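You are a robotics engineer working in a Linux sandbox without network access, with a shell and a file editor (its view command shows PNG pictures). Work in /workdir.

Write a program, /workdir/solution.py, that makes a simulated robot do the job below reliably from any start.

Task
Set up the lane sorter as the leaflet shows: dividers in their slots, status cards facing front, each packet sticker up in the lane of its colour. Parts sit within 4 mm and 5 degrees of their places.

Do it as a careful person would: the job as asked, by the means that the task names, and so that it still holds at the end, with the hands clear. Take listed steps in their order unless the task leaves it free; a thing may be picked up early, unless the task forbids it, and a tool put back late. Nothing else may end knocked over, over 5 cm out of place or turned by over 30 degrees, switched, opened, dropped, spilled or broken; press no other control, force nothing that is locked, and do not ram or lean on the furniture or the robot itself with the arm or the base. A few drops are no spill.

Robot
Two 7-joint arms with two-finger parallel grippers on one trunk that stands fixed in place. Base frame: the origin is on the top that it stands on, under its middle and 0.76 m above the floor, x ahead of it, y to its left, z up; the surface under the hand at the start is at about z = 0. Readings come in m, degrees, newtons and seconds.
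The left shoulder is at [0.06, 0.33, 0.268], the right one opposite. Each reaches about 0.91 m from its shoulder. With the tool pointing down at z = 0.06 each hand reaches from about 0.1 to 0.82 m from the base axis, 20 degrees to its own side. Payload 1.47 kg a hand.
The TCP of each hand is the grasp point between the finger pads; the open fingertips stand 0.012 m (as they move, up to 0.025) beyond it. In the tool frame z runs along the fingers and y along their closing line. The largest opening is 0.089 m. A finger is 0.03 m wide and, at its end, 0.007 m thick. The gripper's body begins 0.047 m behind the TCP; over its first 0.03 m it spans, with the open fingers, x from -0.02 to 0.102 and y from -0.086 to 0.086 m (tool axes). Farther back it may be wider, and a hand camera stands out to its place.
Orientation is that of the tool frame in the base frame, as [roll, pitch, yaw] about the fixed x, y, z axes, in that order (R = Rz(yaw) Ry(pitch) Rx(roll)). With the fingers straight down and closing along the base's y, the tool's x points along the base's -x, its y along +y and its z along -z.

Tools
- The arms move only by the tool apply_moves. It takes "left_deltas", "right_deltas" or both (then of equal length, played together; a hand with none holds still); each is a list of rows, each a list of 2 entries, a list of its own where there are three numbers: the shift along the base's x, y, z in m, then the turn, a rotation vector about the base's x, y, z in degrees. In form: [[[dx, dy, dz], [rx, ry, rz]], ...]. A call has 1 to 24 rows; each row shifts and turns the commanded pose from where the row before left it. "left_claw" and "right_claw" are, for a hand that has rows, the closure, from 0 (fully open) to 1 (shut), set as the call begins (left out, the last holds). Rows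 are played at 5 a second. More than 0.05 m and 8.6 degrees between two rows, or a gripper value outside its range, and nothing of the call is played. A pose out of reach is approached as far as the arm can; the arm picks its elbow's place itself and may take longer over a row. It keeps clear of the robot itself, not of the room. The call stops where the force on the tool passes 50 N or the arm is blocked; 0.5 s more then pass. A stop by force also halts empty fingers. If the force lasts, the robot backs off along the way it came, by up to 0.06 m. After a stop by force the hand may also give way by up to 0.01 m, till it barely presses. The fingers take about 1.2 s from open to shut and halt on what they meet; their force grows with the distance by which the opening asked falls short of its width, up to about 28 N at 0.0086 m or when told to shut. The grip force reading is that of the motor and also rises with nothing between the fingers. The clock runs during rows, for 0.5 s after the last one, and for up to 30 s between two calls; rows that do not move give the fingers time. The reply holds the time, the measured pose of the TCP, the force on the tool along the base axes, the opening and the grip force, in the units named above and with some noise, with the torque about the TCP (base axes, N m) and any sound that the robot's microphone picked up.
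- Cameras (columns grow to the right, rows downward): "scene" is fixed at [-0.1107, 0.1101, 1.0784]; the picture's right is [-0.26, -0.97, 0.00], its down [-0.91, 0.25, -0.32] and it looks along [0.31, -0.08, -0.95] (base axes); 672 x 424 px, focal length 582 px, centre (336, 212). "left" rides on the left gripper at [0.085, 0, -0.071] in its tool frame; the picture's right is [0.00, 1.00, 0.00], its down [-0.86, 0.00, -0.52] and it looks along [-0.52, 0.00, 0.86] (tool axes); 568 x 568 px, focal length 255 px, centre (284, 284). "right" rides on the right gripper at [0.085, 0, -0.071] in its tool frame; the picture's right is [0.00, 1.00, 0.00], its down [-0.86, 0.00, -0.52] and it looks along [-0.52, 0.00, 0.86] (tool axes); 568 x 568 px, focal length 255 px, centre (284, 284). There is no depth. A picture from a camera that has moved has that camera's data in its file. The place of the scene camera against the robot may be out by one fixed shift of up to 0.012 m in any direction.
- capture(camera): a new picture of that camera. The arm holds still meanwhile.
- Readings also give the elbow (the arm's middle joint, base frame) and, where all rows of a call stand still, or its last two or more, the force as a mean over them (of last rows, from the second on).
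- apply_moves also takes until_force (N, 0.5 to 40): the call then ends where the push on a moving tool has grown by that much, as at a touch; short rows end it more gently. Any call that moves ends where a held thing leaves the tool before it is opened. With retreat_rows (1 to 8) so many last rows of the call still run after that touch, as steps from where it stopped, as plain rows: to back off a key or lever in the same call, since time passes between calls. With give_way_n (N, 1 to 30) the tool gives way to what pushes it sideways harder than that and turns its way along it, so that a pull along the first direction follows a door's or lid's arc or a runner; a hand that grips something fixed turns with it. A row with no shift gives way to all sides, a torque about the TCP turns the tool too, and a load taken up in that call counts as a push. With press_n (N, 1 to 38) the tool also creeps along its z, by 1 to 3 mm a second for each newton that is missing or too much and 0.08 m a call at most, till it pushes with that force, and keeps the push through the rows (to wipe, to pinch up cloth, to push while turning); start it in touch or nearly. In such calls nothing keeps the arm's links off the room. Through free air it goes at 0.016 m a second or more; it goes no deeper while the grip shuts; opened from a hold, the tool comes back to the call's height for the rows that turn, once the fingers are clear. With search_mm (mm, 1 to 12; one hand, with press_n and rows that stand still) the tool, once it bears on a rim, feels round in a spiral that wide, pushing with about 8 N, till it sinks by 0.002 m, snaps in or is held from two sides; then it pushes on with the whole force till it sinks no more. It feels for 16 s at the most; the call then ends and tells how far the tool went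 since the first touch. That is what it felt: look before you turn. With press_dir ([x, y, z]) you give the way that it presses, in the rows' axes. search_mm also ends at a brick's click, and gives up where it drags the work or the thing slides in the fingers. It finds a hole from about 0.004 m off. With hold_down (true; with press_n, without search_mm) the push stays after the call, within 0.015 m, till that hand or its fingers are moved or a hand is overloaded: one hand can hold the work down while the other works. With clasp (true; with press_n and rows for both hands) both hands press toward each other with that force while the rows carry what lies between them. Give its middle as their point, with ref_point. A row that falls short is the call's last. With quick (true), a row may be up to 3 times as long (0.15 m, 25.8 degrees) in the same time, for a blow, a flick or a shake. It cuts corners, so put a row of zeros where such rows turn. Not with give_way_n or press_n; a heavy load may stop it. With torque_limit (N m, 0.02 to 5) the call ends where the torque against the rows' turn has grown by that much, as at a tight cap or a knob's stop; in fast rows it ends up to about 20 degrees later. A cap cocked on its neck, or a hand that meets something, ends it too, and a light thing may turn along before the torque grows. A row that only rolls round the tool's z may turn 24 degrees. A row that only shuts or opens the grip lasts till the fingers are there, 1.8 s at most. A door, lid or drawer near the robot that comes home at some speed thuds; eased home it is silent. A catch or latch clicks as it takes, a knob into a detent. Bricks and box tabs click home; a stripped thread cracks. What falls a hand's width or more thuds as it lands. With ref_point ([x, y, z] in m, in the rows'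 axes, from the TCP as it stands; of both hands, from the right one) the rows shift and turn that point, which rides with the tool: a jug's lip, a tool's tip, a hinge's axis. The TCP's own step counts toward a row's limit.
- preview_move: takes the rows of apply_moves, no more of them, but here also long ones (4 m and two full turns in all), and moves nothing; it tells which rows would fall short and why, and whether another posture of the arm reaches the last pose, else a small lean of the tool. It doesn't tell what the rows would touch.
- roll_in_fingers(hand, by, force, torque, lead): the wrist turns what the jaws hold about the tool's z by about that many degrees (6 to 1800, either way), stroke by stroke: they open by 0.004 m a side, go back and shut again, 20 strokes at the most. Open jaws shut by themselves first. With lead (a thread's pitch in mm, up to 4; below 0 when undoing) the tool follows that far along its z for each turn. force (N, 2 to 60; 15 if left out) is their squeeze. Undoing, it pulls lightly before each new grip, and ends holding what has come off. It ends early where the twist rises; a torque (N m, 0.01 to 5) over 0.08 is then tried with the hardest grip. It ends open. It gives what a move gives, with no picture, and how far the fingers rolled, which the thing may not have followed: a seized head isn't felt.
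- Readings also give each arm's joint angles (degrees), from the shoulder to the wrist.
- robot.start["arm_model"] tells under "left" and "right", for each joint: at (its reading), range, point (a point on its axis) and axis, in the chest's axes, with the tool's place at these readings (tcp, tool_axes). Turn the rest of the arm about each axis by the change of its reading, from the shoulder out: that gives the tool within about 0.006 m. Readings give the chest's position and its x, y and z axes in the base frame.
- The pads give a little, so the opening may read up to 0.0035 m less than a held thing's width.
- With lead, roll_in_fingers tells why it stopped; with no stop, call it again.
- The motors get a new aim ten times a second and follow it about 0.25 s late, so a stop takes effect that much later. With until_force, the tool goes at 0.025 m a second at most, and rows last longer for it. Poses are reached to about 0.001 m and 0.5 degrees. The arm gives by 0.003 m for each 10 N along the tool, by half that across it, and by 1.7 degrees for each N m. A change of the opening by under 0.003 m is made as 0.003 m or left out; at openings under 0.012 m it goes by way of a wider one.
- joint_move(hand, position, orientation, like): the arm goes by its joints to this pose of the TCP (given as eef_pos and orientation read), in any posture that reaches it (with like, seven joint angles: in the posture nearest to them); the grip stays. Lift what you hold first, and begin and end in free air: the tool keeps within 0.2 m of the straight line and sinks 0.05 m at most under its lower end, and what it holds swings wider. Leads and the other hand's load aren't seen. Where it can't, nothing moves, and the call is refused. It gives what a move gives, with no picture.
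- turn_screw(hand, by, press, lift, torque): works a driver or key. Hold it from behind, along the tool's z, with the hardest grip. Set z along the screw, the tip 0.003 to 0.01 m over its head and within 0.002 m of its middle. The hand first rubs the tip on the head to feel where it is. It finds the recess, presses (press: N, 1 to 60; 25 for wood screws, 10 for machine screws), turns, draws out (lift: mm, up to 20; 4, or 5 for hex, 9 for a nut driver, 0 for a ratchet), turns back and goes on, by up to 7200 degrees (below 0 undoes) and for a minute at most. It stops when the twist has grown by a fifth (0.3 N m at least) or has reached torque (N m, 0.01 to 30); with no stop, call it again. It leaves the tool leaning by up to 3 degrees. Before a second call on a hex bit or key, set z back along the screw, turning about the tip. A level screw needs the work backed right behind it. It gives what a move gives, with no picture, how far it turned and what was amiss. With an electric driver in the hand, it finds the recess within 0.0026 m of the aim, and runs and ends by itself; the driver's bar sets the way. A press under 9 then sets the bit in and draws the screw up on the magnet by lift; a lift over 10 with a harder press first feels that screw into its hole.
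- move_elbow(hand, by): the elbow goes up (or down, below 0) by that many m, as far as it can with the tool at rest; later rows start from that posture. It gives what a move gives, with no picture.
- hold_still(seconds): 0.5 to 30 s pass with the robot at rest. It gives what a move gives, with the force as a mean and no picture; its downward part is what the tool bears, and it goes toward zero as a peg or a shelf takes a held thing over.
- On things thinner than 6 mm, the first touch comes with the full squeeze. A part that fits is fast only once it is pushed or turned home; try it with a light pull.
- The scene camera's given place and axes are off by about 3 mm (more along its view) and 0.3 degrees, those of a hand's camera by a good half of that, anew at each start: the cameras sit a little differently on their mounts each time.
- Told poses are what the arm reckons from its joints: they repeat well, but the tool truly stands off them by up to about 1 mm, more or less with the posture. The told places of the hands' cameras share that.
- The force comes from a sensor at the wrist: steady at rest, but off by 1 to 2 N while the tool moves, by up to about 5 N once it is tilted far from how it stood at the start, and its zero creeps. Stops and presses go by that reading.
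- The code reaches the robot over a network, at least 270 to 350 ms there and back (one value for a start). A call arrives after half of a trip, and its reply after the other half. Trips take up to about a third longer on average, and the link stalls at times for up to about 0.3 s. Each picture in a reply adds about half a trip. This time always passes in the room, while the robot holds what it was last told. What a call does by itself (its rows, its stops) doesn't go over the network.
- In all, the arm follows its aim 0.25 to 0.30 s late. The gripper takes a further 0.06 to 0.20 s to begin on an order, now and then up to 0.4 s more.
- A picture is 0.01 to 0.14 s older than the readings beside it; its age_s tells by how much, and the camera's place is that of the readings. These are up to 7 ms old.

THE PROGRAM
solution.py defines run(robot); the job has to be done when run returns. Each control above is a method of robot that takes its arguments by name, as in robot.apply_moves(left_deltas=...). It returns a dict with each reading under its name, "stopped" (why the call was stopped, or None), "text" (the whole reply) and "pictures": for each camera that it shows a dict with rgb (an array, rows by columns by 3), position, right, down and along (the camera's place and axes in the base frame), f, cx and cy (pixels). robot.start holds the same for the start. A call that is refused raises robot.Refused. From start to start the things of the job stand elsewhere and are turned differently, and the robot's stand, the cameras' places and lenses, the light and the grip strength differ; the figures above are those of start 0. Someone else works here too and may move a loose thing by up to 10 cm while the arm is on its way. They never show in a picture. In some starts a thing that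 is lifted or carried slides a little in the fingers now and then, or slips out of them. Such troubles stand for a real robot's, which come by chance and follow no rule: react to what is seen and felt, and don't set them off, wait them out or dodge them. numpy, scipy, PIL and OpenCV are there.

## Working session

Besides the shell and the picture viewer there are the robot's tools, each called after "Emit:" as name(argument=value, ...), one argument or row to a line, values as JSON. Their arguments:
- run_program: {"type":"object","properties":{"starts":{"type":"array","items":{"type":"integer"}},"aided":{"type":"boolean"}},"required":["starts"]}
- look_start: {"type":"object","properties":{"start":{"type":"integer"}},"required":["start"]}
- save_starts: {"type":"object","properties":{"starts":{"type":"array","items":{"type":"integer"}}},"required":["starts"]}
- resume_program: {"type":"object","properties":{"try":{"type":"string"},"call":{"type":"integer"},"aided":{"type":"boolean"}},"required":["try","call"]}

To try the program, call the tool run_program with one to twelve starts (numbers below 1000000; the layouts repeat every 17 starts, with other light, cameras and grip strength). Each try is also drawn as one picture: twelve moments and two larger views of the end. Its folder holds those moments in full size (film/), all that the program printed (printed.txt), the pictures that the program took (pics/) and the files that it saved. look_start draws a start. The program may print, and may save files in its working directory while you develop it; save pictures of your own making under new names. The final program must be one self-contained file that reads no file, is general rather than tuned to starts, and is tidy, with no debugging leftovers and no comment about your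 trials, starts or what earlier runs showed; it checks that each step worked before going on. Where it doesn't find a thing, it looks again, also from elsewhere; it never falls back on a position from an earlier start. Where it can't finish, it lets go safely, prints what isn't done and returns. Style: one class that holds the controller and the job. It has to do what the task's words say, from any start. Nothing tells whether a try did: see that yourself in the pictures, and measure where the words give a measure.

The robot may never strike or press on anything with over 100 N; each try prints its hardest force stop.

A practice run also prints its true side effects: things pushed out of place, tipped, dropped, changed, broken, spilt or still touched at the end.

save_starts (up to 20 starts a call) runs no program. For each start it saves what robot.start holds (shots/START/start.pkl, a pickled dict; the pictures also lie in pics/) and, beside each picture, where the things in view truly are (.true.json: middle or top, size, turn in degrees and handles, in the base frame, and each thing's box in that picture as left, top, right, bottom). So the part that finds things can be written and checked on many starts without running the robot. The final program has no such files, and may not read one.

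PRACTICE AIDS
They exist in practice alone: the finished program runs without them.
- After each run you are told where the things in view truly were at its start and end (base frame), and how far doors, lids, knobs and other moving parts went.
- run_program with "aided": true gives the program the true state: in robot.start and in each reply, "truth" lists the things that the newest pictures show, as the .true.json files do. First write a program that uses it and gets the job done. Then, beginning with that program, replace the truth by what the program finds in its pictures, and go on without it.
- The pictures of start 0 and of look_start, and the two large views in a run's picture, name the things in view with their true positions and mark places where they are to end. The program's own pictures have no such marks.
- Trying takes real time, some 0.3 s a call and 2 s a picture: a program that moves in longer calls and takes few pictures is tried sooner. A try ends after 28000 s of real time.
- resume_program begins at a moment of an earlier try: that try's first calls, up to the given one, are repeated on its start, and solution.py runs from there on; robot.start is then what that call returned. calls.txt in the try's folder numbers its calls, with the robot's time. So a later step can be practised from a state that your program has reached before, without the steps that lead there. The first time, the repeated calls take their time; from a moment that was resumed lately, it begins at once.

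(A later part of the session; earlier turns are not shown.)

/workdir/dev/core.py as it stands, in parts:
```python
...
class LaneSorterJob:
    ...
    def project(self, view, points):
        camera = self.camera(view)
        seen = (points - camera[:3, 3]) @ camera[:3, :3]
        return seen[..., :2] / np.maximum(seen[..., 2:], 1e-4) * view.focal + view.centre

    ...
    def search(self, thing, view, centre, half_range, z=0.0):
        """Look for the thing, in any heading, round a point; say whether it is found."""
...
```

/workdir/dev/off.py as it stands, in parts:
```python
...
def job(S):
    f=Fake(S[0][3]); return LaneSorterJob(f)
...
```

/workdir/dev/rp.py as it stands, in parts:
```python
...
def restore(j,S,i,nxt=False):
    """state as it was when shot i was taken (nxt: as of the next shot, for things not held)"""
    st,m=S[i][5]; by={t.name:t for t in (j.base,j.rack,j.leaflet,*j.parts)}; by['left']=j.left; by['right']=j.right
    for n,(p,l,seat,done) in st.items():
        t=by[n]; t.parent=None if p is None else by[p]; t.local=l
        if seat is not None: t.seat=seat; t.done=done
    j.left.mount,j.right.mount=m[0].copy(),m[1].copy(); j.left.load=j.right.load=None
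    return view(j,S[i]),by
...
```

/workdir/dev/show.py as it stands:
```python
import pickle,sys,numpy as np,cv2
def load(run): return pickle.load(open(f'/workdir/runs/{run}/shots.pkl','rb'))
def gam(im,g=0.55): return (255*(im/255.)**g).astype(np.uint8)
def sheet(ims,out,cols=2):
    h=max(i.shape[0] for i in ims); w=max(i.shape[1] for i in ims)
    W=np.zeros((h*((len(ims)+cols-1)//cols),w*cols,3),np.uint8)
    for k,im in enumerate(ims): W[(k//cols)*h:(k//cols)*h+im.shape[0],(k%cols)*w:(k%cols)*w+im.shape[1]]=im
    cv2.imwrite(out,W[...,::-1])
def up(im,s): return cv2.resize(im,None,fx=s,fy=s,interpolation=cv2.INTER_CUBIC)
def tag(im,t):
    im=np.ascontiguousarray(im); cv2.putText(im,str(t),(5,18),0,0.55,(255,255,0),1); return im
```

```bash
cd /workdir; sed -n 760,1094p dev/core.py; cat dev/wrap.py; cat dev/build.sh
```

```text
        before, middle, after = strength[:, :-2], strength[:, 1:-1], strength[:, 2:]
        offsets = np.arange(-radius, radius + 0.1, 0.5)
        peaks = middle * ((middle >= before) & (middle > after))
        best = (np.arange(len(peaks)), (peaks * np.exp(-(offsets / radius) ** 2)).argmax(1))
        bend = np.minimum(before[best] - 2 * middle[best] + after[best], -1e-6)
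        fraction = np.clip((before[best] - after[best]) / (2 * bend), -1, 1)
        return offsets[best[1]] + 0.5 * fraction, peaks[best]

    # ---- Finding and measuring -------------------------------------------------------------

    def shift(self, thing, free, steps):
        """A small move in the thing's frame; a step is a mm, or the turn that moves its end so."""
        size = np.abs(thing.corners).max() / MM
        values = np.zeros(6)
        values[list(free)] = steps
        return self.pose_mm(*values[:3], *np.degrees(values[3:] / size))

    def align(self, thing, view, free, reach):
        """Move the thing, by up to reach mm in three ways, to where its edges agree best."""
        outline, pose = self.outline(view, thing), self.where(thing)
        if len(outline.points) < 12:
            return
        free = free[:3]
        pixels = self.edge_pixels(outline, pose)
        rates = np.array([
            ((self.edge_pixels(outline, pose @ self.shift(thing, free, unit)) - pixels)
             * outline.normals).sum(1) for unit in np.eye(len(free))])
        trials = np.array(list(product(np.linspace(-reach, reach, 17), repeat=len(free))))
        radius = int(min(reach * np.abs(rates).sum(0).max(), 30)) + 1
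        strength = self.edge_strength(outline, pose, radius)
        votes = np.pad(strength / (strength + 0.15), ((0, 0), (1, 1)))
        columns = np.clip(2 * (trials @ rates + radius) + 1.5, 0, votes.shape[1] - 1).astype(int)
        scores = votes[np.arange(len(votes)), columns].mean(1)
        scores *= 1 - 0.03 * ((trials / reach) ** 2).sum(1)
        thing.local = thing.local @ self.shift(thing, free, trials[scores.argmax()])

    def refine(self, thing, views, free, hand=None, radii=(4, 3, 2, 2)):
        """Fit the thing's pose, and a hand's camera mount if given, to the views' edges.

        Returns the share of the clear-cut edge points that found an edge, in the worst view.
        """
        outlines = [self.outline(view, thing) for view in views]
        if min(outline.sure.sum() for outline in outlines) < 12:
            return 0.0
        start = thing.local
        values = np.r_[np.zeros(len(free)), hand.mount if hand else []]
        stiffness = np.r_[np.full(len(free), 0.15), (0.3, 0.3, 0.3, 3, 3, 3) if hand else []]

        def set_values(trial):
            thing.local = start @ self.shift(thing, free, trial[:len(free)])
            if hand:
                hand.mount = trial[len(free):]

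        def across(outline):
            return (self.edge_pixels(outline, self.where(thing)) * outline.normals).sum(1)

        def misfit(trial, goals, weights):
            set_values(trial)
            errors = np.concatenate([across(outline) for outline in outlines]) - goals
            return np.r_[errors * weights, trial * stiffness]

        for radius in radii:
            found = [self.nearest_edges(each, self.where(thing), radius) for each in outlines]
            offsets, strengths = np.concatenate(found, axis=1)
            goals = np.concatenate([across(outline) for outline in outlines]) + offsets
            values = least_squares(misfit, values, loss='cauchy', f_scale=0.25 * radius,
                                   args=(goals, np.minimum(strengths / 0.15, 1)), max_nfev=12).x
            set_values(values)
        return min(self.agreement(outline, self.where(thing)) for outline in outlines)

    def agreement(self, outline, pose):
        """Share of the clear-cut edge points that lie on an edge, each direction counting alike."""
        offsets, strengths = self.nearest_edges(outline, pose, 2)
        met = (np.abs(offsets) < 1.5) & (strengths > 0.05)
        counted = outline.sure | (outline.signed & met)
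        overall = met[counted].mean()
        groups = [met[counted & (outline.axis == axis)] for axis in (X, Y, Z)]
        return min((group.sum() + 12 * overall) / (len(group) + 12) for group in groups)

    def fit(self, thing, view, free=(X, Y, YAW), reach=10):
        if reach > 12:
            self.align(thing, view, free, reach)
        self.align(thing, view, free, min(reach, 10))
        return self.refine(thing, [view], free)

    def fit_mount(self, hand, views):
        """Fit a camera's mount and the sorter's pose together; say whether all views agree."""
        before = self.base.local
        for depth in (0, 6, -6):
            hand.mount = np.array([0, 0, depth, 0, 0, 0], float)
            places = []
            for view in views:
                self.base.local = before
                self.fit(self.base, view, reach=12)
                places.append(self.base.local[:2, 3])
            self.base.local = self.pose(*np.mean(places, 0), 0, self.angles(self.base.local)[0])
            self.refine(self.base, views, (X, Y, YAW), hand, radii=(9, 7, 5, 4))
            if self.refine(self.base, views, (X, Y, YAW), hand) > 0.75:
                return True
        self.base.local, hand.mount = before, np.zeros(6)
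        return False

    def probe(self, thing, view, places, z):
        """How well the picture's colours suit the thing at each (x, y, yaw) at height z."""
        maps = self.colour_maps(view)
        turn = np.radians(places[:, 2:])
        cos, sin = np.cos(turn), np.sin(turn)
        scores = 1
        for key, weight, pairs in thing.probes:
            x, y, height = pairs.reshape(-1, 3).T
            points = np.stack(np.broadcast_arrays(places[:, :1] + cos * x - sin * y,
                                                  places[:, 1:2] + sin * x + cos * y,
                                                  height + z), axis=-1)
            values = self.lookup(maps[key], self.project(view, points))
            contrast = np.tanh(3 * (values[:, ::2] - values[:, 1::2]))
            count = len(pairs) - 0.6 * np.isnan(contrast).sum(1)
            scores = scores * np.maximum(np.nansum(contrast, axis=1) / count, 0.05) ** weight
        return scores

    def search(self, thing, view, centre, half_range, z=0.0):
        """Look for the thing, in any heading, round a point; say whether it is found."""
        size = np.abs(thing.corners[:, :2]).max()
        step = np.array([0.007 + size / 30, 0.007 + size / 30, 8.0])
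        offsets = np.arange(-half_range, half_range + step[0] / 2, step[0])
        places = np.array(list(product(centre[0] + offsets, centre[1] + offsets,
                                       np.arange(0, 360, step[2]))))
        scores = np.concatenate([self.probe(thing, view, chunk, z)
                                 for chunk in np.array_split(places, len(places) // 8000 + 1)])
        neighbours = np.array(list(product((0, -1, 1), repeat=3)))
        before, results = (thing.parent, thing.local), []
        thing.parent = None
        for _ in range(5):
            place = places[scores.argmax()]
            apart = np.abs(places - place)
            turn = np.minimum(apart[:, 2], 360 - apart[:, 2])
            scores[(apart[:, :2].max(1) < size / 2) & (turn < 40)] = -np.inf
            for scale in (0.5, 0.5, 0.25, 0.25):
                trials = place + neighbours * step * scale
                trial_scores = self.probe(thing, view, trials, z)
                place = trials[trial_scores.argmax()]
            thing.local = self.pose(place[0], place[1], z, place[2])
            share = self.fit(thing, view, reach=8 + size / MM / 14)
            results.append((share + trial_scores.max(), share, trial_scores.max(), thing.local))
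        _, share, score, thing.local = max(results, key=lambda result: result[0])
        found = share > thing.agreement and score > 0.4 and share + score > 1
        if not found:
            thing.parent, thing.local = before
        return found

    def track(self, thing, view, free=(X, Y, YAW), reach=10):
        """Fit the thing near where it was last; if it isn't there, change nothing."""
        before = thing.local
        found = self.fit(thing, view, free, reach) > thing.agreement
        if not found:
            thing.local = before
        return found

    def turn_by_print(self, card, view):
        """Turn the card's model round if the face in view says that the print is on the other."""
        pose = self.where(card)
        side = np.sign((np.linalg.inv(pose) @ self.camera(view))[X, 3])
        contrasts = []
        for z in np.arange(31, 47, 2):
            row = self.carry(pose, MM * np.array([(side, y, z) for y in range(-30, 31)]))
            row = row[self.unhidden(view, row)]
            if len(row) > 30:
                brightness = self.lookup(view.image, self.project(view, row)).max(1)
                # Strokes are narrow and get filled in; broad shadows are left as they are.
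                contrasts.append(np.mean(1 - brightness / (grey_closing(brightness, 15) + 1e-3)))
        if len(contrasts) >= 3 and (np.mean(contrasts) > PRINT_CONTRAST) != (side < 0):
            card.local = card.local @ self.pose(yaw=180)

    # ---- Moving ----------------------------------------------------------------------------

    def take_readings(self, readings):
        """Keep the hands' state; raise if one of them has lost what it held."""
        for hand in (self.left, self.right):
            tool = Rotation.from_euler('xyz', readings[f'{hand.side}_orientation'], degrees=True)
            hand.local = np.eye(4)
            hand.local[:3, :3] = tool.as_matrix() @ TOOL_DOWN
            hand.local[:3, 3] = readings[f'{hand.side}_eef_pos']
            hand.opening = readings[f'{hand.side}_finger_gap']
            hand.joints = readings[f'{hand.side}_joint angles']
        for hand in (self.left, self.right):
            if hand.load is not None and not self.holds(hand, hand.load):
                self.attach(hand.load, None)
                hand.load = None
                raise RuntimeError('it slipped out of the fingers')

    def level(self, pose, z=None, rise=0.0):
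        """The hand's pose with the jaws level, at height z or raised by so much."""
        height = pose[Z, 3] + rise if z is None else z
        return self.pose(*pose[:2, 3], height, *self.angles(pose)[:2])

    @staticmethod
    def wrist_angle(hand, stance):
        """What the last joint reads at a stance while the elbow is up."""
        bearing = np.arctan2(stance[Y] - hand.sign * SHOULDER_Y, stance[X] - SHOULDER_X)
        return hand.sign * (stance[YAW] - np.degrees(bearing)) - 180

    def stance(self, hand, pose, wrist):
        """A pose as (x, y, z, yaw, pitch, roll), its yaw wound to bring the wrist near an angle."""
        stance = np.r_[pose[:3, 3], self.angles(pose)]
        stance[YAW] += hand.sign * 360 * round((wrist - self.wrist_angle(hand, stance)) / 360)
        return stance

    def strain(self, hand, pose):
        """How awkward a pose is: with the wrist wound up, or drawn in close to the shoulder."""
        wrist = self.wrist_angle(hand, self.stance(hand, pose, WRIST_MIDDLE))
        x, y, _ = self.carry(pose, np.array([0, 0, 0.25]))
        cramped = max(0.195 - np.hypot(x - SHOULDER_X, y - hand.sign * SHOULDER_Y), 0)
        return 0.05 * abs(wrist) + max(abs(wrist - WRIST_MIDDLE) - 110, 0) + 3000 * cramped

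    @staticmethod
    def route(start, end):
        """Stances that lead from one to another: up, out into the open, across, in, and down."""
        across = np.linalg.norm(end[:2] - start[:2])
        turn = abs(end[YAW] - start[YAW])
        if across < 0.004 and turn < 2:
            return [start, end]
        stances = [np.r_[each[:2], max(each[Z], CARRY_Z), each[3:]] for each in (start, end)]
        if across > 0.12 or turn > 30:
            stances[1:1] = [np.r_[max(each[X], OPEN_X), each[1:]] for each in stances]
        route = [start]
        for stance in stances:
            if all((np.abs(stance - other) > (0.004, 0.004, 0.004, 2, 2, 2)).any()
                   for other in (route[-1], end)):
                route.append(stance)
        return [*route, end]

    def rows(self, start, end, step, turn=8):
        """Rows of at most so many m and degrees that lead from one stance to another."""
        change = end - start
        count = int(max(np.linalg.norm(change[:3]) / step, np.linalg.norm(change[3:]) / turn)) + 1
        poses = [self.pose(*stance) for stance in np.linspace(start, end, count + 1)]
        return [[(after[:3, 3] - before[:3, 3]).tolist(),
                 Rotation.from_matrix(after[:3, :3] @ before[:3, :3].T)
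                 .as_rotvec(degrees=True).tolist()] for before, after in zip(poses, poses[1:])]

    def plan(self, hand, goal):
        """The route to a pose, winding the wrist the better way, and whether the arm can do it."""
        start = self.stance(hand, hand.local, hand.joints[6])
        ends = [self.stance(hand, goal, wrist) for wrist in (-100, 100)]
        wrists = {round(self.wrist_angle(hand, end)): end for end in ends}
        usable = [wrist for wrist in wrists if abs(wrist - WRIST_MIDDLE) < 205]
        usable.sort(key=lambda wrist: abs(wrist - WRIST_MIDDLE) + abs(wrist - hand.joints[6]) / 10)
        routes = [self.route(start, wrists[wrist]) for wrist in usable]
        for route in routes:
            rows = [row for leg in zip(route, route[1:]) for row in self.rows(*leg, 1, 90)]
            if 'fall short' not in self.robot.preview_move(**{f'{hand.side}_deltas': rows})['text']:
                return route, True
        return routes[0], False

    def go(self, hand, stance, step=0.04, opening=None, **options):
        """Go straight to a stance; return why the robot stopped, if it did."""
        rows = self.rows(self.stance(hand, hand.local, hand.joints[6]), stance, step)
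        if opening is not None:
            options[f'{hand.side}_claw'] = float(np.clip(1 - opening / FULL_OPENING, 0, 1))
        for first in range(0, len(rows), 24):
            options[f'{hand.side}_deltas'] = rows[first:first + 24]
            reply = self.robot.apply_moves(**options)
            self.take_readings(reply)
            if reply['stopped']:
                return reply['stopped']
        return None

    def move(self, hand, goal, **options):
        """Go straight to a pose that is near."""
        return self.go(hand, self.stance(hand, goal, hand.joints[6]), **options)

    def is_at(self, hand, goal):
        distance, turn = self.difference(hand.local, goal)
        return distance < 0.004 and turn < 2

    def come_over(self, hand, part, goal, clearance, opening=None):
        """Come straight down through free air to stand so high over a pose at a part's grip."""
        above, near = self.level(goal, CARRY_Z), self.level(goal, rise=clearance)
        self.travel(hand, above, opening)
        if self.is_at(hand, above):
            self.move(hand, near, step=0.025)
        if not self.is_at(hand, near):
            self.failed_grips.add((hand.side, id(part.grip)))
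            raise RuntimeError('the hand did not get where it should')

    def feel_down(self, hand, goal, force):
        """Go slowly to a pose; say whether the hand touched something on the way."""
        touched = self.move(hand, goal, step=0.005, until_force=force)
        if not touched and not self.is_at(hand, goal):
            raise RuntimeError('the arm cannot reach down')
        return bool(touched)

    def travel(self, hand, goal, opening=None):
        """Take the hand as near as it gets to a pose, over everything that stands on the table."""
        route, _ = self.plan(hand, goal)
        for start, stance in zip(route, route[1:]):
            last_and_high = stance is route[-1] and start[Z] > CARRY_Z - 0.01
            stopped = self.go(hand, stance, opening=opening if last_and_high else None)
            if stopped and 'force' in stopped:
                raise RuntimeError(f'the {hand.side} arm met something on its way')
            twisted = abs(hand.joints[2]) > 70 and abs(self.wrist_angle(hand, stance)) < 130
            if (twisted and stance[X] >= OPEN_X) or not self.is_at(hand, self.pose(*stance)):
                self.change_posture(hand, stance)
        if opening is not None and abs(hand.opening - opening) > 0.003:
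            self.set_opening(hand, opening)

    def change_posture(self, hand, stance):
        """Try to get to a stance by the joints, well above the table, with the elbow up."""
        high = max(stance[Z], 0.3)
        self.move(hand, self.pose(z=high - hand.local[Z, 3]) @ hand.local)
        wrist = self.wrist_angle(hand, stance)
        like = [wrist + 180 - hand.sign * stance[YAW], -25, 0, hand.joints[3], 0, 75,
                np.clip(wrist, -170, 170)]
        tool = Rotation.from_matrix(self.pose(*stance)[:3, :3] @ TOOL_DOWN)
        with suppress(self.robot.Refused):
            self.take_readings(self.robot.joint_move(
                hand=hand.side, position=[float(stance[X]), float(stance[Y]), float(high)],
                orientation=tool.as_euler('xyz', degrees=True).tolist(),
                like=[float(angle) for angle in like]))
        self.move(hand, self.pose(*stance))

    def park(self, hand):
        goal = self.pose(0.3, hand.sign * 0.5, 0.4, hand.sign * 170)
        if not self.is_at(hand, goal):
            self.travel(hand, goal)

    def other(self, hand):
        return self.right if hand is self.left else self.left

    def use(self, hand):
        """Make room for this hand by parking the other."""
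        self.park(self.other(hand))


def run(robot):
    LaneSorterJob(robot).run()


import pickle, time, traceback
np.set_printoptions(precision=1, suppress=True, linewidth=200)


class Spy:
    def __init__(s, robot): s._r = robot; s.truth = robot.start.get('truth'); s.last = robot.start; s.n = 0; s.pic = None
    def __getattr__(s, k):
        f = getattr(s._r, k)
        if not callable(f) or k == 'Refused': return f
        def g(**kw):
            s.n += 1
            r = f(**kw)
            if k == 'capture': s.truth = r.get('truth'); s.pic = r['pictures'][kw['camera']]
            elif k != 'preview_move': s.last = r
            elif 'fall short' in r['text']: s.log('PREVIEW', r['text'][:330].replace('\n', ' '))
            return r
        return g


class Dev(LaneSorterJob):
    def __init__(s, robot):
        s.f = open('log.txt', 'w'); s.shots = []; s.depth = 0
        super().__init__(Spy(robot)); s.robot.log = s.log
    def log(s, *a): print(f"[{s.robot.n} {s.robot.last.get('time_s', 0):.0f}s]", *a, file=s.f, flush=True)
    def things(s): return [s.base, s.rack, s.leaflet, *s.parts]
    def state(s):
        nm = lambda p: None if p is None else getattr(p, 'name', None) or p.side
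        return {t.name: (nm(t.parent), t.local, getattr(t, 'seat', None), getattr(t, 'done', None)) for t in s.things()}, (s.left.mount.copy(), s.right.mount.copy())
    def look(s, hand):
        v = super().look(hand); v.index = len(s.shots); v.truth = s.robot.truth
        pic = dict(s.robot.pic)
        rd = {k: x for k, x in s.robot.last.items() if k not in ('pictures', 'text', 'truth', 'arm_model')}
        s.shots.append(['', hand.side, pic, rd, s.robot.truth, s.state()])
        return v
    def terr(s, thing, truth):
        if not truth or thing.local is None: return ''
        n = thing.name
        n = ('lane sorter base' if n == 'sorter base' else 'divider rack' if n == 'rack' else 'short lane divider' if 'divider' in n
             else n.replace(' card', ' status card').replace(' packet', '-stickered packet'))
        P = s.where(thing); c = [t for t in truth if t['name'] == n]
        if not c: return ''
        mid = s.carry(P, (thing.corners.min(0) + thing.corners.max(0)) / 2)
        t = min(c, key=lambda t: np.linalg.norm(np.subtract(t['centre'], mid)))
        d = (mid - t['centre']) @ P[:3, :3] * 1000
        dy = (s.angles(P)[0] - t['yaw'] - 90 + 180) % 360 - 180
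        return f'err {d} {dy:.1f}'
    def fit(s, thing, view, free=(X, Y, YAW), reach=10):
        b = thing.local; a = super().fit(thing, view, free, reach)
        D = np.linalg.inv(b) @ thing.local
        s.log('  ' * s.depth, f'fit #{view.index} {thing.name} {a:.2f} d', np.r_[D[:3, 3] * 1000, s.angles(D)], s.terr(thing, view.truth))
        return a
    def probe(s, *a):
        r = super().probe(*a); s.score = r.max(); return r
    def go(s, hand, stance, step=0.04, opening=None, **o):
        try:
            r = super().go(hand, stance, step, opening, **o)
        finally:
            L = s.robot.last; txt = L['text']
            s.log('  ' * s.depth, 'go', hand.side[0], np.r_[stance[:3] * 1000, stance[3:]].round(), 'off', (hand.local[:3, 3] - stance[:3]) * 1000, f'gap {hand.opening*1000:.1f}',
                  'F', np.array(L[f'{hand.side}_force']), 'q', np.array(hand.joints).round().astype(int), f"ez {L[f'{hand.side}_elbow'][2]:.2f}", (np.array(L[f'{hand.side}_elbow'][:2])*100).astype(int), (L['stopped'] or '')[:70], ' '.join(l for l in txt.split('\n') if 'heard' in l))
        return r
    def run(s):
        try:
            super().run()
            if s.robot.truth is not None:
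                s.robot.capture(camera='scene'); s.final(s.robot.truth)
        except Exception:
            s.log(traceback.format_exc()); print(traceback.format_exc()[-600:])
        finally:
            pickle.dump(s.shots, open('shots.pkl', 'wb'))
    def final(s, T):
        b = [t for t in T if t['name'] == 'lane sorter base'][0]
        B = s.pose(b['centre'][0], b['centre'][1], 0, b['yaw'] + 90) @ s.pose(-0.001); o = []
        for p in s.parts:
            if not hasattr(p, 'seat'): continue
            k = p.parent, p.local; p.parent, p.local = None, B @ p.seat
            o.append(p.name[0] + p.name.split()[1][0] + ':' + s.terr(p, T)[4:].replace('  ', ' ')); p.parent, p.local = k
        s.log('FINAL', *o)


def _traced(name):
    def g(s, *a, **k):
        lab = ' '.join(getattr(x, 'name', None) or getattr(x, 'side', '') for x in a if isinstance(x, Record))
        s.log('  ' * s.depth + '>', name, lab); s.depth += 1
        try:
            r = getattr(LaneSorterJob, name)(s, *a, **k)
            if name in ('search', 'check', 'is_seated', 'inspect', 'take_stock', 'read_leaflet'): s.log('  ' * s.depth + '<', name, r)
            if name == 'calibrate': s.log('  mount', a[0].mount.round(2).tolist())
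            return r
        except Exception as e:
            s.log('  ' * s.depth + '!', name, e); raise
        finally: s.depth -= 1
    setattr(Dev, name, g)


for _n in 'calibrate read_leaflet install pick place check is_seated inspect finish locate search take_stock put_back change_posture'.split(): _traced(_n)


def run(robot):
    Dev(robot).run()
#!/bin/bash
cd /workdir
if [ "$1" = final ]; then cp dev/core.py solution.py; else cat dev/core.py dev/wrap.py > solution.py; fi
python -c "import ast;ast.parse(open('solution.py').read())" && awk 'length>100{print FILENAME": "FNR" too long"}' dev/core.py
```

```bash
cd /workdir; for r in 017_start72 017_start41 014_start21; do echo == $r; grep -n -B14 -A3 'slipped out' runs/$r/log.txt | cut -c1-230 | head -60; done
```

```text
== 017_start72
86-[78 118s] > install divider 2
87-[78 118s]   > pick left divider 2
88-[82 122s]      go l [379. 253. 220. 179.   0.   0.] off [-0.5  1.2  0.9] gap 20.8 F [-0.2 -0.2  0.1] q [ 14 -28   0 144   0  63  12] ez 0.55 [-2 35]  
89-[84 124s]      fit #16 divider 2 0.96 d [-0.2 -0.2  0.  -0.1  0.  -0.1] err [-0.3  0.  -0.5] -0.1
90-[86 126s]      go l [380. 313. 220. 179.   0.   0.] off [-0.2  0.   0.4] gap 24.1 F [-0.2 -0.4  0.3] q [ 10 -30  -6 146  -3  64   5] ez 0.55 [-3 35]  
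91-[87 129s]      go l [380. 313. 115. 179.   0.   0.] off [ 0.6  0.8 -0.4] gap 24.1 F [0.  0.1 0.1] q [ 10 -19  -7 156  -3  42   4] ez 0.56 [ 1 34]  
92-[89 130s]      fit #17 divider 2 1.00 d [ 0.   0.2  0.  -0.   0.   0. ] err [-0.3  0.2 -0.5] -0.1
93-[90 133s]      go l [380. 313.  75. 179.   0.   0.] off [-0.2 -0.3 -0.5] gap 24.1 F [ 0.  -0.2  0.1] q [ 10 -12  -7 158  -3  33   4] ez 0.57 [ 5 33]  
94-[92 135s]      fit #18 divider 2 1.00 d [ 0.   0.3 -0.   0.   0.   0.1] err [-0.3  0.4 -0.5] -0.1
95-[93 137s]      go l [380. 313.  75. 179.  -0.   0.] off [ 0.   0.  -0.2] gap 2.9 F [-0.2  0.1  0.4] q [ 10 -12  -7 158  -3  33   4] ez 0.57 [ 5 33]  
96-[94 138s]      go l [380. 313. 110. 179.  -0.   0.] off [-0.4  0.   0.4] gap 2.9 F [-0.1  0.  -0.3] q [  9 -18  -7 156  -3  42   4] ez 0.56 [ 2 34]  
97-[94 138s]   > place left divider 2
98-[96 140s]      go l [379. 313. 220. 179.  -0.   0.] off [-0.3  0.  -0.7] gap 2.9 F [-0.2  0.1 -0.6] q [  9 -29  -5 146  -3  64   5] ez 0.55 [-3 35]  
99-[97 143s]      go l [ 257. -100.  220.  188.    0.    0.] off [19.7 66.5  0.8] gap 0.0 F [-0.2 -0.1  0.2] q [ 23 -10  34 127   6  61  61] ez 0.56 [ 4 30] stopped in row 10 (left hand): the held thing left the tool; the comma 
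100:[97 143s]     ! place it slipped out of the fingers
101-[97 143s]   > put_back left
102-[97 143s]   > locate left rack
103-[99 149s]      go l [379. 263. 340.  20.   0.   0.] off [0.7 0.1 0.6] gap 0.0 F [ 0.1 -0.2  0.2] q [  41  -32  -21  126  -11   85 -137] ez 0.54 [-1 42]  
== 017_start41
58-[45 80s]     < take_stock True
59-[45 80s]   > pick left divider 1
60-[49 83s]      go l [340. 255. 220. 180.   0.   0.] off [-0.2 -0.1  0.3] gap 88.7 F [ 0.2 -0.1 -0.1] q [ 19 -36  -3 150  -3  66  18] ez 0.54 [-6 37]  
61-[51 84s]      fit #10 divider 1 0.93 d [ 0.4 -0.2  0.  -0.   0.  -0.1] err [ 0.2 -0.  -0.5] -0.1
62-[53 87s]      go l [340. 315. 220. 180.   0.   0.] off [-0.3  0.3 -0.1] gap 22.8 F [0.6 0.  0.2] q [ 16 -39 -11 152  -7  67  10] ez 0.53 [-7 37]  
63-[54 89s]      go l [340. 315. 115. 180.   0.   0.] off [ 0.2 -0.7  0.1] gap 22.8 F [0.  0.2 0.1] q [ 15 -28 -13 163  -9  45  10] ez 0.55 [-2 36]  
64-[56 91s]      fit #11 divider 1 0.98 d [0.  0.1 0.  0.  0.  0.2] err [ 0.2  0.  -0.5] -0.1
65-[57 94s]      go l [340. 315.  75. 180.  -0.   0.] off [-0.4 -0.2 -0.1] gap 22.8 F [0.4 0.1 0. ] q [ 15 -21 -14 166  -9  35   9] ez 0.56 [ 0 35]  
66-[59 95s]      fit #12 divider 1 1.00 d [-0.  -0.1 -0.  -0.1  0.  -0.2] err [ 0.2 -0.  -0.5] -0.2
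67-[60 98s]      go l [340. 315.  75. 180.   0.  -0.] off [0. 0. 0.] gap 2.7 F [ 0.3 -0.2 -0.1] q [ 15 -21 -14 166  -9  35   9] ez 0.56 [ 0 35]  
68-[61 99s]      go l [340. 315. 110. 180.   0.   0.] off [-0.3  0.3  0.2] gap 2.7 F [ 0.3  0.3 -0.8] q [ 15 -28 -13 164  -9  44  10] ez 0.55 [-2 36]  
69-[61 99s]   > place left divider 1
70-[63 101s]      go l [340. 315. 220. 180.   0.  -0.] off [-0.1  0.   0. ] gap 2.7 F [ 0.3 -0.1 -0.7] q [ 16 -39 -11 152  -8  67  10] ez 0.53 [-7 37]  
71-[64 104s]      go l [ 354. -133.  220.  175.    0.    0.] off [-2.  46.7 -0.3] gap 0.0 F [ 0.1  0.  -0.5] q [ 35   8  22 109  -3  64  53] ez 0.55 [12 26] stopped in row 11 (left hand): the held thing left the tool; the comma 
72:[64 104s]     ! place it slipped out of the fingers
73-[64 104s]   > put_back left
74-[64 104s]   > locate left rack
75-[66 110s]      go l [340. 310. 340.  20.   0.   0.] off [ 0.4  0.1 -0.4] gap 0.0 F [ 0.  -0.2 -0.5] q [  39  -44  -23  132  -15   89 -138] ez 0.51 [-5 45]  
== 014_start21
83-[78 117s]        fit #15 divider 1 1.00 d [ 0.   0.  -1.1  0.   0.2  0. ] err [ 1.1  1.2 -1.1] -0.5
84-[78 117s]       < is_seated True
85-[78 117s]     < check True
86-[78 117s] > install divider 2
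87-[78 117s]   > pick left divider 2
88-[82 122s]      go l [379. 254. 220. 179.   0.   0.] off [ 0.4 -0.4  0.4] gap 20.8 F [ 0.3 -0.4 -0.3] q [ 27 -28 -12 144  -6  64  18] ez 0.55 [-1 38]  
89-[84 124s]      fit #16 divider 2 0.93 d [ 0.1 -0.   0.   0.   0.  -0. ] err [ 0.4  1.1 -0.5] 0.0
90-[86 126s]      go l [380. 314. 220. 179.   0.   0.] off [-0.6  0.6 -0.3] gap 24.1 F [ 0.2 -0.3 -0.7] q [ 22 -31 -18 145 -10  64  11] ez 0.55 [-3 38]  
91-[87 128s]      go l [380. 314. 115. 179.   0.   0.] off [-0.3 -0.1 -0.1] gap 24.1 F [ 0.2  0.  -0.2] q [ 22 -20 -20 156 -10  43  10] ez 0.56 [ 1 36]  
92-[89 129s]      fit #17 divider 2 0.97 d [-0.  -0.4  0.  -0.1  0.  -0. ] err [ 0.4  0.7 -0.5] -0.1
93-[90 132s]      go l [380. 314.  75. 179.   0.   0.] off [-0.   0.5 -0.2] gap 24.1 F [ 0.3  0.  -0.3] q [ 23 -12 -21 158  -8  34   8] ez 0.56 [ 5 35]  
94-[92 133s]      fit #18 divider 2 0.96 d [-0.   0.8  0.   0.   0.   0.3] err [ 0.4  1.3 -0.5] -0.1
95-[93 136s]      go l [380. 314.  75. 179.   0.  -0.] off [-0.1 -0.1 -0.2] gap 2.6 F [ 0.3 -0.6 -0.4] q [ 23 -12 -21 158  -8  34   8] ez 0.56 [ 5 35]  
96-[94 137s]      go l [380. 314. 110. 179.   0.   0.] off [ 0.1 -0.2  0.4] gap 0.0 F [ 0.4 -0.4 -0.2] q [ 22 -19 -20 156 -10  42   9] ez 0.56 [ 2 36] stopped in row 3 (left hand): the held thing left the tool; the comman 
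97:[94 137s]     ! pick it slipped out of the fingers
98-[94 137s]   > put_back left
99-[94 137s]   > locate left rack
100-[96 139s]      go l [380. 314. 220. 179.   0.  -0.] off [-0.1  0.5 -0.1] gap 0.0 F [ 0.6 -0.3 -0.7] q [ 21 -30 -16 145  -9  64  10] ez 0.55 [-3 38]  
--
119-[103 153s]     < take_stock True
120-[103 153s]   > pick left divider 2
121-[107 156s]      go l [380. 254. 220. 179.   0.   0.] off [ 0.3 -0.5 -0.3] gap 0.0 F [ 0.6  0.  -0.1] q [ 25 -28 -11 144  -5  63  17] ez 0.55 [-2 37]  
122-[109 158s]      fit #21 divider 2 0.92 d [ 0.3 -0.1  0.   0.1  0.  -0.1] err [ 0.   0.7 -0.5] 0.0
123-[111 160s]      go l [381. 314. 220. 179.   0.   0.] off [-0.2  1.  -0.3] gap 22.8 F [ 0.5  0.  -0.2] q [ 22 -30 -18 145 -10  64  11] ez 0.55 [-3 38]  
124-[112 161s]      go l [381. 314. 115. 179.   0.   0.] off [-0.1 -0.5  0.4] gap 22.8 F [ 0.5 -0.2  0.1] q [ 22 -19 -20 156 -10  43  10] ez 0.56 [ 2 36]  
125-[114 163s]      fit #22 divider 2 1.00 d [ 0.   0.5 -0.  -0.   0.   0.6] err [ 0.   0.9 -0.5] -0.0
126-[115 166s]      go l [381. 314.  75. 179.   0.   0.] off [-0.3  0.6  0.1] gap 22.8 F [ 0.1 -0.1  0. ] q [ 23 -12 -21 158  -8  34   8] ez 0.56 [ 5 35]  
127-[117 167s]      fit #23 divider 2 0.97 d [-0.   1.2 -0.  -0.   0.   0.9] err [ 0.   1.6 -0.5] -0.1
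128-[118 169s]      go l [381. 314.  76. 179.  -0.  -0.] off [-0.1  0.  -0.1] gap 2.6 F [ 0.3 -0.5  0. ] q [ 23 -13 -21 158  -8  33   8] ez 0.57 [ 5 35]  
129-[119 171s]      go l [381. 314. 110. 179.   0.   0.] off [-0.1 -0.2  0.5] gap 2.6 F [ 0.1 -0.1 -0.7] q [ 22 -19 -20 156  -9  42   9] ez 0.56 [ 2 36]  
130-[119 171s]   > place left divider 2
131-[121 172s]      go l [381. 314. 220. 179.  -0.  -0.] off [ 0.2  0.7 -0.3] gap 2.6 F [ 0.4  0.2 -0.2] q [ 23 -30 -18 145 -10  64  10] ez 0.55 [-3 38]  
132-[122 176s]      go l [259. -99. 220. 189.   0.   0.] off [ 0.  -0.5 -0.8] gap 0.0 F [ 0.1  0.3 -0.5] q [ 40   1  25 117   0  62  74] ez 0.56 [ 8 27] stopped in row 11 (left hand): the held thing left the tool; the comma 
133:[122 176s]     ! place it slipped out of the fingers
134-[122 176s]   > put_back left
135-[122 176s]   > locate left rack
136-[124 181s]      go l [379. 264. 340.  20.   0.   0.] off [ 0.9  0.  -0.6] gap 0.0 F [0.2 0.  0. ] q [  47  -34  -26  126  -14   86 -133] ez 0.54 [ 0 43]  
```

```bash
cd /workdir; for f in runs/0{09,10,11,12,13,14,15,17}_*/log.txt; do python - "$f" <<'E'
import sys,re
L=open(sys.argv[1]).read().split('\n'); cur=''
for i,l in enumerate(L):
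    if '> pick' in l: cur=l.split('> pick')[1]
    if '!' in l and 'slipped out' in l:
        g=[x for x in L[i-3:i] if ' go ' in x][-1]
        print(sys.argv[1].split('/')[1],cur,l.split('!')[1][:7],re.search(r'go . (\[.*?\]) off (\[.*?\])',g).groups())
E
done; cat runs/017_start72/printed.txt; ls runs/017_start72 runs/017_start72/film | head -40
```

```text
012_start26  right blue packet  put_ba ('[ 308. -269.   39.   -0.    0.    0.]', '[ 1.7  0.3 19.8]')
012_start26  right blue packet  instal ('[ 308. -269.   39.   -0.    0.    0.]', '[ 1.7  0.3 19.8]')
013_start34  right yellow packet  place  ('[ 406. -382.  220.    7.   -0.   -0.]', '[-0.1  0.  -9.3]')
014_start18  left divider 2  pick i ('[257. 365. 110. 181.   0.   0.]', '[-0.1 -0.1  0.3]')
014_start18  left divider 3  pick i ('[257. 410. 110. 182.   0.   0.]', '[ 0.4 -0.9  0.5]')
014_start21  left divider 2  pick i ('[380. 314. 110. 179.   0.   0.]', '[ 0.1 -0.2  0.4]')
014_start21  left divider 2  place  ('[259. -99. 220. 189.   0.   0.]', '[ 0.  -0.5 -0.8]')
014_start29  left divider 2  pick i ('[342. 311. 110. 180.   0.   0.]', '[-0.2 -0.1  0.2]')
014_start31  left blue card  pick i ('[365. 240. 107. 269.   0.   0.]', '[-0.1 -0.1  0.4]')
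015_start24  left divider 3  pick i ('[341. 406. 110. 180.   0.   0.]', '[-1.   0.1 -0.3]')
015_start35  left yellow card  pick i ('[234. 246. 107.  92.   0.   0.]', '[ 0.   0.4 -0.4]')
015_start46  left divider 1  pick i ('[341. 265. 110. 180.  -0.   0.]', '[-0.2 -0.4  1.2]')
017_start41  left divider 1  place  ('[ 354. -133.  220.  175.    0.    0.]', '[-2.  46.7 -0.3]')
017_start62  left red card  pick i ('[314. 244. 107.  89.   0.   0.]', '[-0.1 -0.1  0.4]')
017_start64  left divider 2  pick i ('[340. 410. 110. 180.   0.   0.]', '[-0.6  0.   0.1]')
017_start64  right green packet  pick i ('[ 287. -384.   83.   -0.    0.    0.]', '[-0.6  0.  -0.3]')
017_start72  left divider 2  place  ('[ 257. -100.  220.  188.    0.    0.]', '[19.7 66.5  0.8]')
Lanes from left to right: yellow, blue, green, red
The divider 2: it slipped out of the fingers.
The divider 2: it is neither in the rack nor in its seat.
The divider 2: it is neither in the rack nor in its seat.
The divider 2: it is neither in the rack nor in its seat.
The divider 2: it is neither in the rack nor in its seat.
The divider 2: it is neither in the rack nor in its seat.
The divider 2: it is neither in the rack nor in its seat.
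The divider 2: it is neither in the rack nor in its seat.
Stopped: the divider 2 will not go to its seat.
Not done: divider 2, divider 3, yellow card, blue card, green card, red card, red packet, yellow packet, green packet, blue packet
runs/017_start72:
calls.txt
film
film.png
log.txt
pics
printed.txt
shots.pkl
solution.py

runs/017_start72/film:
00_0s.png
01_19s.png
02_49s.png
03_66s.png
04_86s.png
05_117s.png
06_138s.png
07_179s.png
08_218s.png
09_263s.png
10_325s.png
11_361s.png
```

```bash
cd /workdir; cat dev/rp.py; cat dev/ed.py; cat dev/sum.py
```

```text
"""replay helper for Dev logs"""
import sys; sys.path.insert(0,"/workdir/dev")
from off import *
def restore(j,S,i,nxt=False):
    """state as it was when shot i was taken (nxt: as of the next shot, for things not held)"""
    st,m=S[i][5]; by={t.name:t for t in (j.base,j.rack,j.leaflet,*j.parts)}; by['left']=j.left; by['right']=j.right
    for n,(p,l,seat,done) in st.items():
        t=by[n]; t.parent=None if p is None else by[p]; t.local=l
        if seat is not None: t.seat=seat; t.done=done
    j.left.mount,j.right.mount=m[0].copy(),m[1].copy(); j.left.load=j.right.load=None
    return view(j,S[i]),by
def show(run,items,out='/workdir/view/a.png',cols=2,sc=1.4,fit=None):
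    S=load(run); j=job(S); ims=[]
    for it in items:
        i,names=it[0],it[1]
        v,by=restore(j,S,i); th=[by[n] for n in names]; t=''
        if len(it)>2: t=f'{j.fit(th[0],v,*it[2:]):.2f}'
        ims.append(tag(draw(j,v,th,sc),f'{i} {t}'))
    sheet(ims,out,cols)
TN=lambda n:('lane sorter base' if n == 'sorter base' else 'divider rack' if n == 'rack' else 'short lane divider' if 'divider' in n else n.replace(' card', ' status card').replace(' packet', '-stickered packet'))
def terr(j,thing,T):
    P=j.where(thing); c=[t for t in T or [] if t['name']==TN(thing.name)]
    if not c: return np.full(4,np.nan)
    mid=j.carry(P,(thing.corners.min(0)+thing.corners.max(0))/2)
    t=min(c,key=lambda t:np.linalg.norm(np.subtract(t['centre'],mid)))
    return np.r_[(mid-t['centre'])@P[:3,:3]*1000,(j.angles(P)[0]-t['yaw']-90+180)%360-180].round(1)
def crop(j,v,t,half=70,sc=5,things=None,at=None):
    im=draw(j,v,things if things is not None else [t],sc); p=j.carry(j.where(t),(t.corners.min(0)+t.corners.max(0))/2 if at is None else np.array(at))
    c=j.project(v,p)*sc; h=int(half*sc); x=int(np.clip(568*sc-c[0],h,568*sc-h)); y=int(np.clip(480*sc-c[1],h,480*sc-h)); return np.ascontiguousarray(im[y-h:y+h,x-h:x+h])
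P='/workdir/dev/core.py'
s=open(P).read()
def rep(a,b,n=1):
    global s
    assert s.count(a)==n,(a,s.count(a)); s=s.replace(a,b)
def between(a,b,new):
    global s
    i=s.index(a); k=s.index(b,i+1); s=s[:i]+new+s[k:]
def save(): open(P,'w').write(s)
import sys,re,glob,collections,numpy as np
for r in sorted(glob.glob(f'/workdir/runs/{sys.argv[1]}*')):
    L=open(r+'/log.txt').read().split('\n'); print('==',r.split('/')[-1])
    A=collections.defaultdict(list); ctx=''; insearch=False
    for l in L:
        if '> search' in l: insearch=True; best=[]
        m=re.search(r'fit #(\d+) (.*?) (\d\.\d\d) d',l)
        if m:
            k=m[2].split()[-1] if 'divider' not in m[2] else 'divider'
            if insearch: best.append((float(m[3]),k,m[1]))
            else: A[k].append((float(m[3]),m[1]))
        if '< search' in l: insearch=False; b=max(best); A['s:'+b[1]].append((b[0],b[2]))
    print('  low:',*[k+' '+','.join(f'{a:.2f}#{i}' for a,i in sorted(v)[:2])+';' for k,v in A.items()])
    ez=[float(x) for l in L for x in re.findall(r'ez (\d\.\d+)',l)]
    print('  min elbow',min(ez),'postures',sum('> change_posture' in l for l in L),'heard',[re.search(r'\[(\d+)',l)[1]+l.split('heard')[1][:12] for l in L if 'heard' in l])
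    for l in L:
        if 'FINAL' in l:
            E=re.findall(r'(\w\w):\[(.*?)\] (\S+)',l); print('  final',*[f"{n}:{np.linalg.norm([float(x) for x in v.split()]):.1f}/{abs(float(t)):.0f}" for n,v,t in E])
```

```bash
cd /workdir; cat dev/off.py; python - <<'E'
import sys; sys.path.insert(0,'dev')
from rp import *
for r in ('017_start72','017_start41','014_start21'):
    S=load(r); print(r,len(S))
    for i,s in enumerate(S):
        T=[t for t in s[4] or [] if 'divider' in t['name'] and 'rack' not in t['name'] and t['centre'][1]<0.2]
        if i>len(S)-8: print(i,s[1],np.round(s[2]['position'],2),[(t['centre'],t['size'],t['yaw']) for t in T])
print(T[0])
E
```

```text
import sys,time; sys.path.insert(0,'/workdir/dev')
from show import *; from core import *
np.set_printoptions(precision=2,suppress=True,linewidth=200)
class Fake:
    def __init__(s,rd): s.start=rd
    def hold_still(s,seconds): return s.rd
    def capture(s,camera): return {'pictures':{camera:s.pic}}
def job(S):
    f=Fake(S[0][3]); return LaneSorterJob(f)
def view(j,s):
    j.robot.pic=s[2]; j.robot.rd=s[3]; return j.look(getattr(j,s[1]))
def truth(S,i,name,near=None):
    for k in list(range(i,-1,-1))+list(range(i,len(S))):
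        c=[t for t in S[k][4] if t['name']==name]
        if c: return c[0] if near is None else min(c,key=lambda t:np.linalg.norm(np.subtract(t['centre'],near)))
def tpose(j,t):
    P=j.pose(t['centre'][0],t['centre'][1],t['foot_top_z'][0],t['yaw']+90)
    if t['name']=='lane sorter base': P=P@j.pose(-0.001)
    return P
def err(j,P,Q):
    D=np.linalg.inv(Q)@P; return np.r_[D[:3,3]*1000,j.angles(D)].round(1)
def draw(j,v,things,sc=1.5,g=0.7):
    im=gam(np.clip(v.image,0,255).astype(np.uint8),g); im[~v.free]=(im[~v.free]*0.6+np.array([0,40,40])).astype(np.uint8); im=up(im,sc)
    for t in things:
        if t.local is None: continue
        o=j.outline(v,t)
        if not len(o.points): continue
        P=j.where(t); px=j.edge_pixels(o,P); off,st=j.nearest_edges(o,P,2); ok=(np.abs(off)<1.5)&(st>0.05)
        for p,k,sg in zip(px,ok,o.signed):
            cv2.circle(im,(int((p[0]+.5)*sc*4-2),int((p[1]+.5)*sc*4-2)),3,((0,255,0) if sg else (0,200,255)) if k else ((255,0,0) if sg else (255,0,255)),-1,shift=2)
    return im[:int(480*sc)][::-1,::-1]
RUNS=[f'007_start{r}' for r in (2,3,7,8,9,13)]
def calibrated(r):
    S=load(r); j=job(S); j.search(j.base,view(j,S[0]),(0.28,0),0.24)
    for h,ids in ((j.right,(2,3,4)),(j.left,(6,7,8))):
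        vs=[view(j,S[i]) for i in ids]
        for k in range(2): a=j.refine(j.base,vs,(X,Y,YAW),h)
    return S,j
def setscene(j,S,i,skip=()):
    """put all things where the truth has them (base: keep)"""
    T=S[i][4]
    for c in COLOURS:
        for th,n in ((j.cards[c],c+' status card'),(j.packets[c],c+'-stickered packet')):
            t=truth(S,i,n); th.parent=None; th.local=tpose(j,t)
            if th.kind=='card': th.local=th.local
    D=[t for t in T if t['name']=='short lane divider']
    for k,d in enumerate(j.dividers): d.parent=None; d.local=tpose(j,D[k]) if k<len(D) else None
    j.rack.local=tpose(j,truth(S,i,'divider rack'))
017_start72 54
47 left [0.38 0.1  0.29] [([0.262, -0.072, 0.016], [0.003, 0.158, 0.065], 179.0), ([0.271, -0.194, 0.047], [0.003, 0.158, 0.065], -81.0)]
48 left [ 0.35 -0.15  0.29] [([0.262, -0.072, 0.016], [0.003, 0.158, 0.065], 179.0), ([0.271, -0.194, 0.047], [0.003, 0.158, 0.065], -81.0)]
49 left [0.3  0.23 0.41] [([0.262, -0.072, 0.016], [0.003, 0.158, 0.065], 179.0), ([0.271, -0.194, 0.047], [0.003, 0.158, 0.065], -81.0)]
50 left [0.46 0.22 0.29] [([0.262, -0.072, 0.016], [0.003, 0.158, 0.065], 179.0), ([0.271, -0.194, 0.047], [0.003, 0.158, 0.065], -81.0)]
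51 left [0.45 0.24 0.29] [([0.262, -0.072, 0.016], [0.003, 0.158, 0.065], 179.0), ([0.271, -0.194, 0.047], [0.003, 0.158, 0.065], -81.0)]
52 left [0.38 0.1  0.29] [([0.262, -0.072, 0.016], [0.003, 0.158, 0.065], 179.0), ([0.271, -0.194, 0.047], [0.003, 0.158, 0.065], -81.0)]
53 left [ 0.35 -0.14  0.29] [([0.262, -0.072, 0.016], [0.003, 0.158, 0.065], 179.0), ([0.271, -0.194, 0.047], [0.003, 0.158, 0.065], -81.0)]
017_start41 48
41 left [0.34 0.15 0.29] [([0.359, -0.008, 0.029], [0.003, 0.158, 0.065], -170.0)]
42 left [ 0.44 -0.08  0.29] [([0.359, -0.008, 0.029], [0.003, 0.158, 0.065], -170.0)]
43 left [0.26 0.28 0.41] [([0.359, -0.008, 0.029], [0.003, 0.158, 0.065], -170.0)]
44 left [0.42 0.27 0.29] [([0.359, -0.008, 0.029], [0.003, 0.158, 0.065], -170.0)]
45 left [0.41 0.29 0.29] [([0.359, -0.008, 0.029], [0.003, 0.158, 0.065], -170.0)]
46 left [0.34 0.15 0.29] [([0.359, -0.008, 0.029], [0.003, 0.158, 0.065], -170.0)]
47 left [ 0.45 -0.08  0.29] [([0.359, -0.008, 0.029], [0.003, 0.158, 0.065], -170.0)]
014_start21 96
89 left [ 0.34 -0.09  0.29] [([0.258, -0.099, 0.186], [0.003, 0.158, 0.065], -81.0), ([0.261, -0.091, 0.04], [0.003, 0.158, 0.065], 9.0), ([0.272, -0.194, 0.047], [0.003, 0.158, 0.065], -81.0)]
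90 left [ 0.34 -0.09  0.29] [([0.256, -0.1, 0.187], [0.003, 0.158, 0.065], -81.0), ([0.261, -0.091, 0.039], [0.003, 0.158, 0.065], 9.0), ([0.272, -0.194, 0.047], [0.003, 0.158, 0.065], -81.0)]
91 left [ 0.34 -0.09  0.29] [([0.257, -0.1, 0.187], [0.003, 0.158, 0.065], -82.0), ([0.261, -0.091, 0.04], [0.003, 0.158, 0.065], 9.0), ([0.272, -0.194, 0.047], [0.003, 0.158, 0.065], -81.0)]
92 left [ 0.34 -0.09  0.29] [([0.258, -0.1, 0.187], [0.003, 0.158, 0.065], -82.0), ([0.261, -0.091, 0.04], [0.003, 0.158, 0.065], 9.0), ([0.272, -0.194, 0.047], [0.003, 0.158, 0.065], -81.0)]
93 left [ 0.34 -0.09  0.29] [([0.257, -0.099, 0.187], [0.003, 0.158, 0.065], -81.0), ([0.261, -0.091, 0.04], [0.003, 0.158, 0.065], 9.0), ([0.272, -0.194, 0.047], [0.003, 0.158, 0.065], -81.0)]
94 left [ 0.34 -0.09  0.29] [([0.257, -0.1, 0.187], [0.003, 0.158, 0.065], -82.0), ([0.261, -0.091, 0.04], [0.003, 0.158, 0.065], 9.0), ([0.272, -0.194, 0.047], [0.003, 0.158, 0.065], -81.0)]
95 left [ 0.34 -0.09  0.29] [([0.257, -0.099, 0.187], [0.003, 0.158, 0.065], -82.0), ([0.261, -0.091, 0.04], [0.003, 0.158, 0.065], 9.0), ([0.272, -0.194, 0.047], [0.003, 0.158, 0.065], -81.0)]
{'name': 'short lane divider', 'centre': [0.257, -0.099, 0.187], 'size': [0.003, 0.158, 0.065], 'yaw': -82.0, 'tilt': 1, 'foot_top_z': [0.154, 0.22]}
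```

```bash
cd /workdir; python - <<'E'
import sys; sys.path.insert(0,'dev')
from rp import *
ims=[]
for r,ids in (('017_start72',(47,48)),('017_start41',(41,42)),('014_start21',(89,))):
    S=load(r); j=job(S)
    for i in ids:
        v,by=restore(j,S,i)
        T=[t for t in S[i][4] if t['name']=='short lane divider' and t['tilt']>5][0]; print(T)
        c=j.project(v,np.array(T['centre'])); im=gam(np.clip(S[i][2]['rgb'],0,255).astype(np.uint8),0.8)
        x=int(np.clip(c[0],110,458)); y=int(np.clip(c[1],110,458))
        ims.append(tag(np.ascontiguousarray(up(im[y-110:y+110,x-110:x+110],2.2)[::-1,::-1]),f'{r} {i}'))
sheet(ims,'/workdir/view/a.png',3)
E
```

```text
{'name': 'short lane divider', 'centre': [0.262, -0.072, 0.016], 'size': [0.003, 0.158, 0.065], 'yaw': 179.0, 'tilt': 90, 'foot_top_z': [0.014, 0.017]}
{'name': 'short lane divider', 'centre': [0.262, -0.072, 0.016], 'size': [0.003, 0.158, 0.065], 'yaw': 179.0, 'tilt': 90, 'foot_top_z': [0.014, 0.017]}
{'name': 'short lane divider', 'centre': [0.359, -0.008, 0.029], 'size': [0.003, 0.158, 0.065], 'yaw': -170.0, 'tilt': 90, 'foot_top_z': [0.014, 0.045]}
{'name': 'short lane divider', 'centre': [0.359, -0.008, 0.029], 'size': [0.003, 0.158, 0.065], 'yaw': -170.0, 'tilt': 90, 'foot_top_z': [0.014, 0.045]}
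{'name': 'short lane divider', 'centre': [0.261, -0.091, 0.04], 'size': [0.003, 0.158, 0.065], 'yaw': 9.0, 'tilt': 90, 'foot_top_z': [0.014, 0.066]}
```

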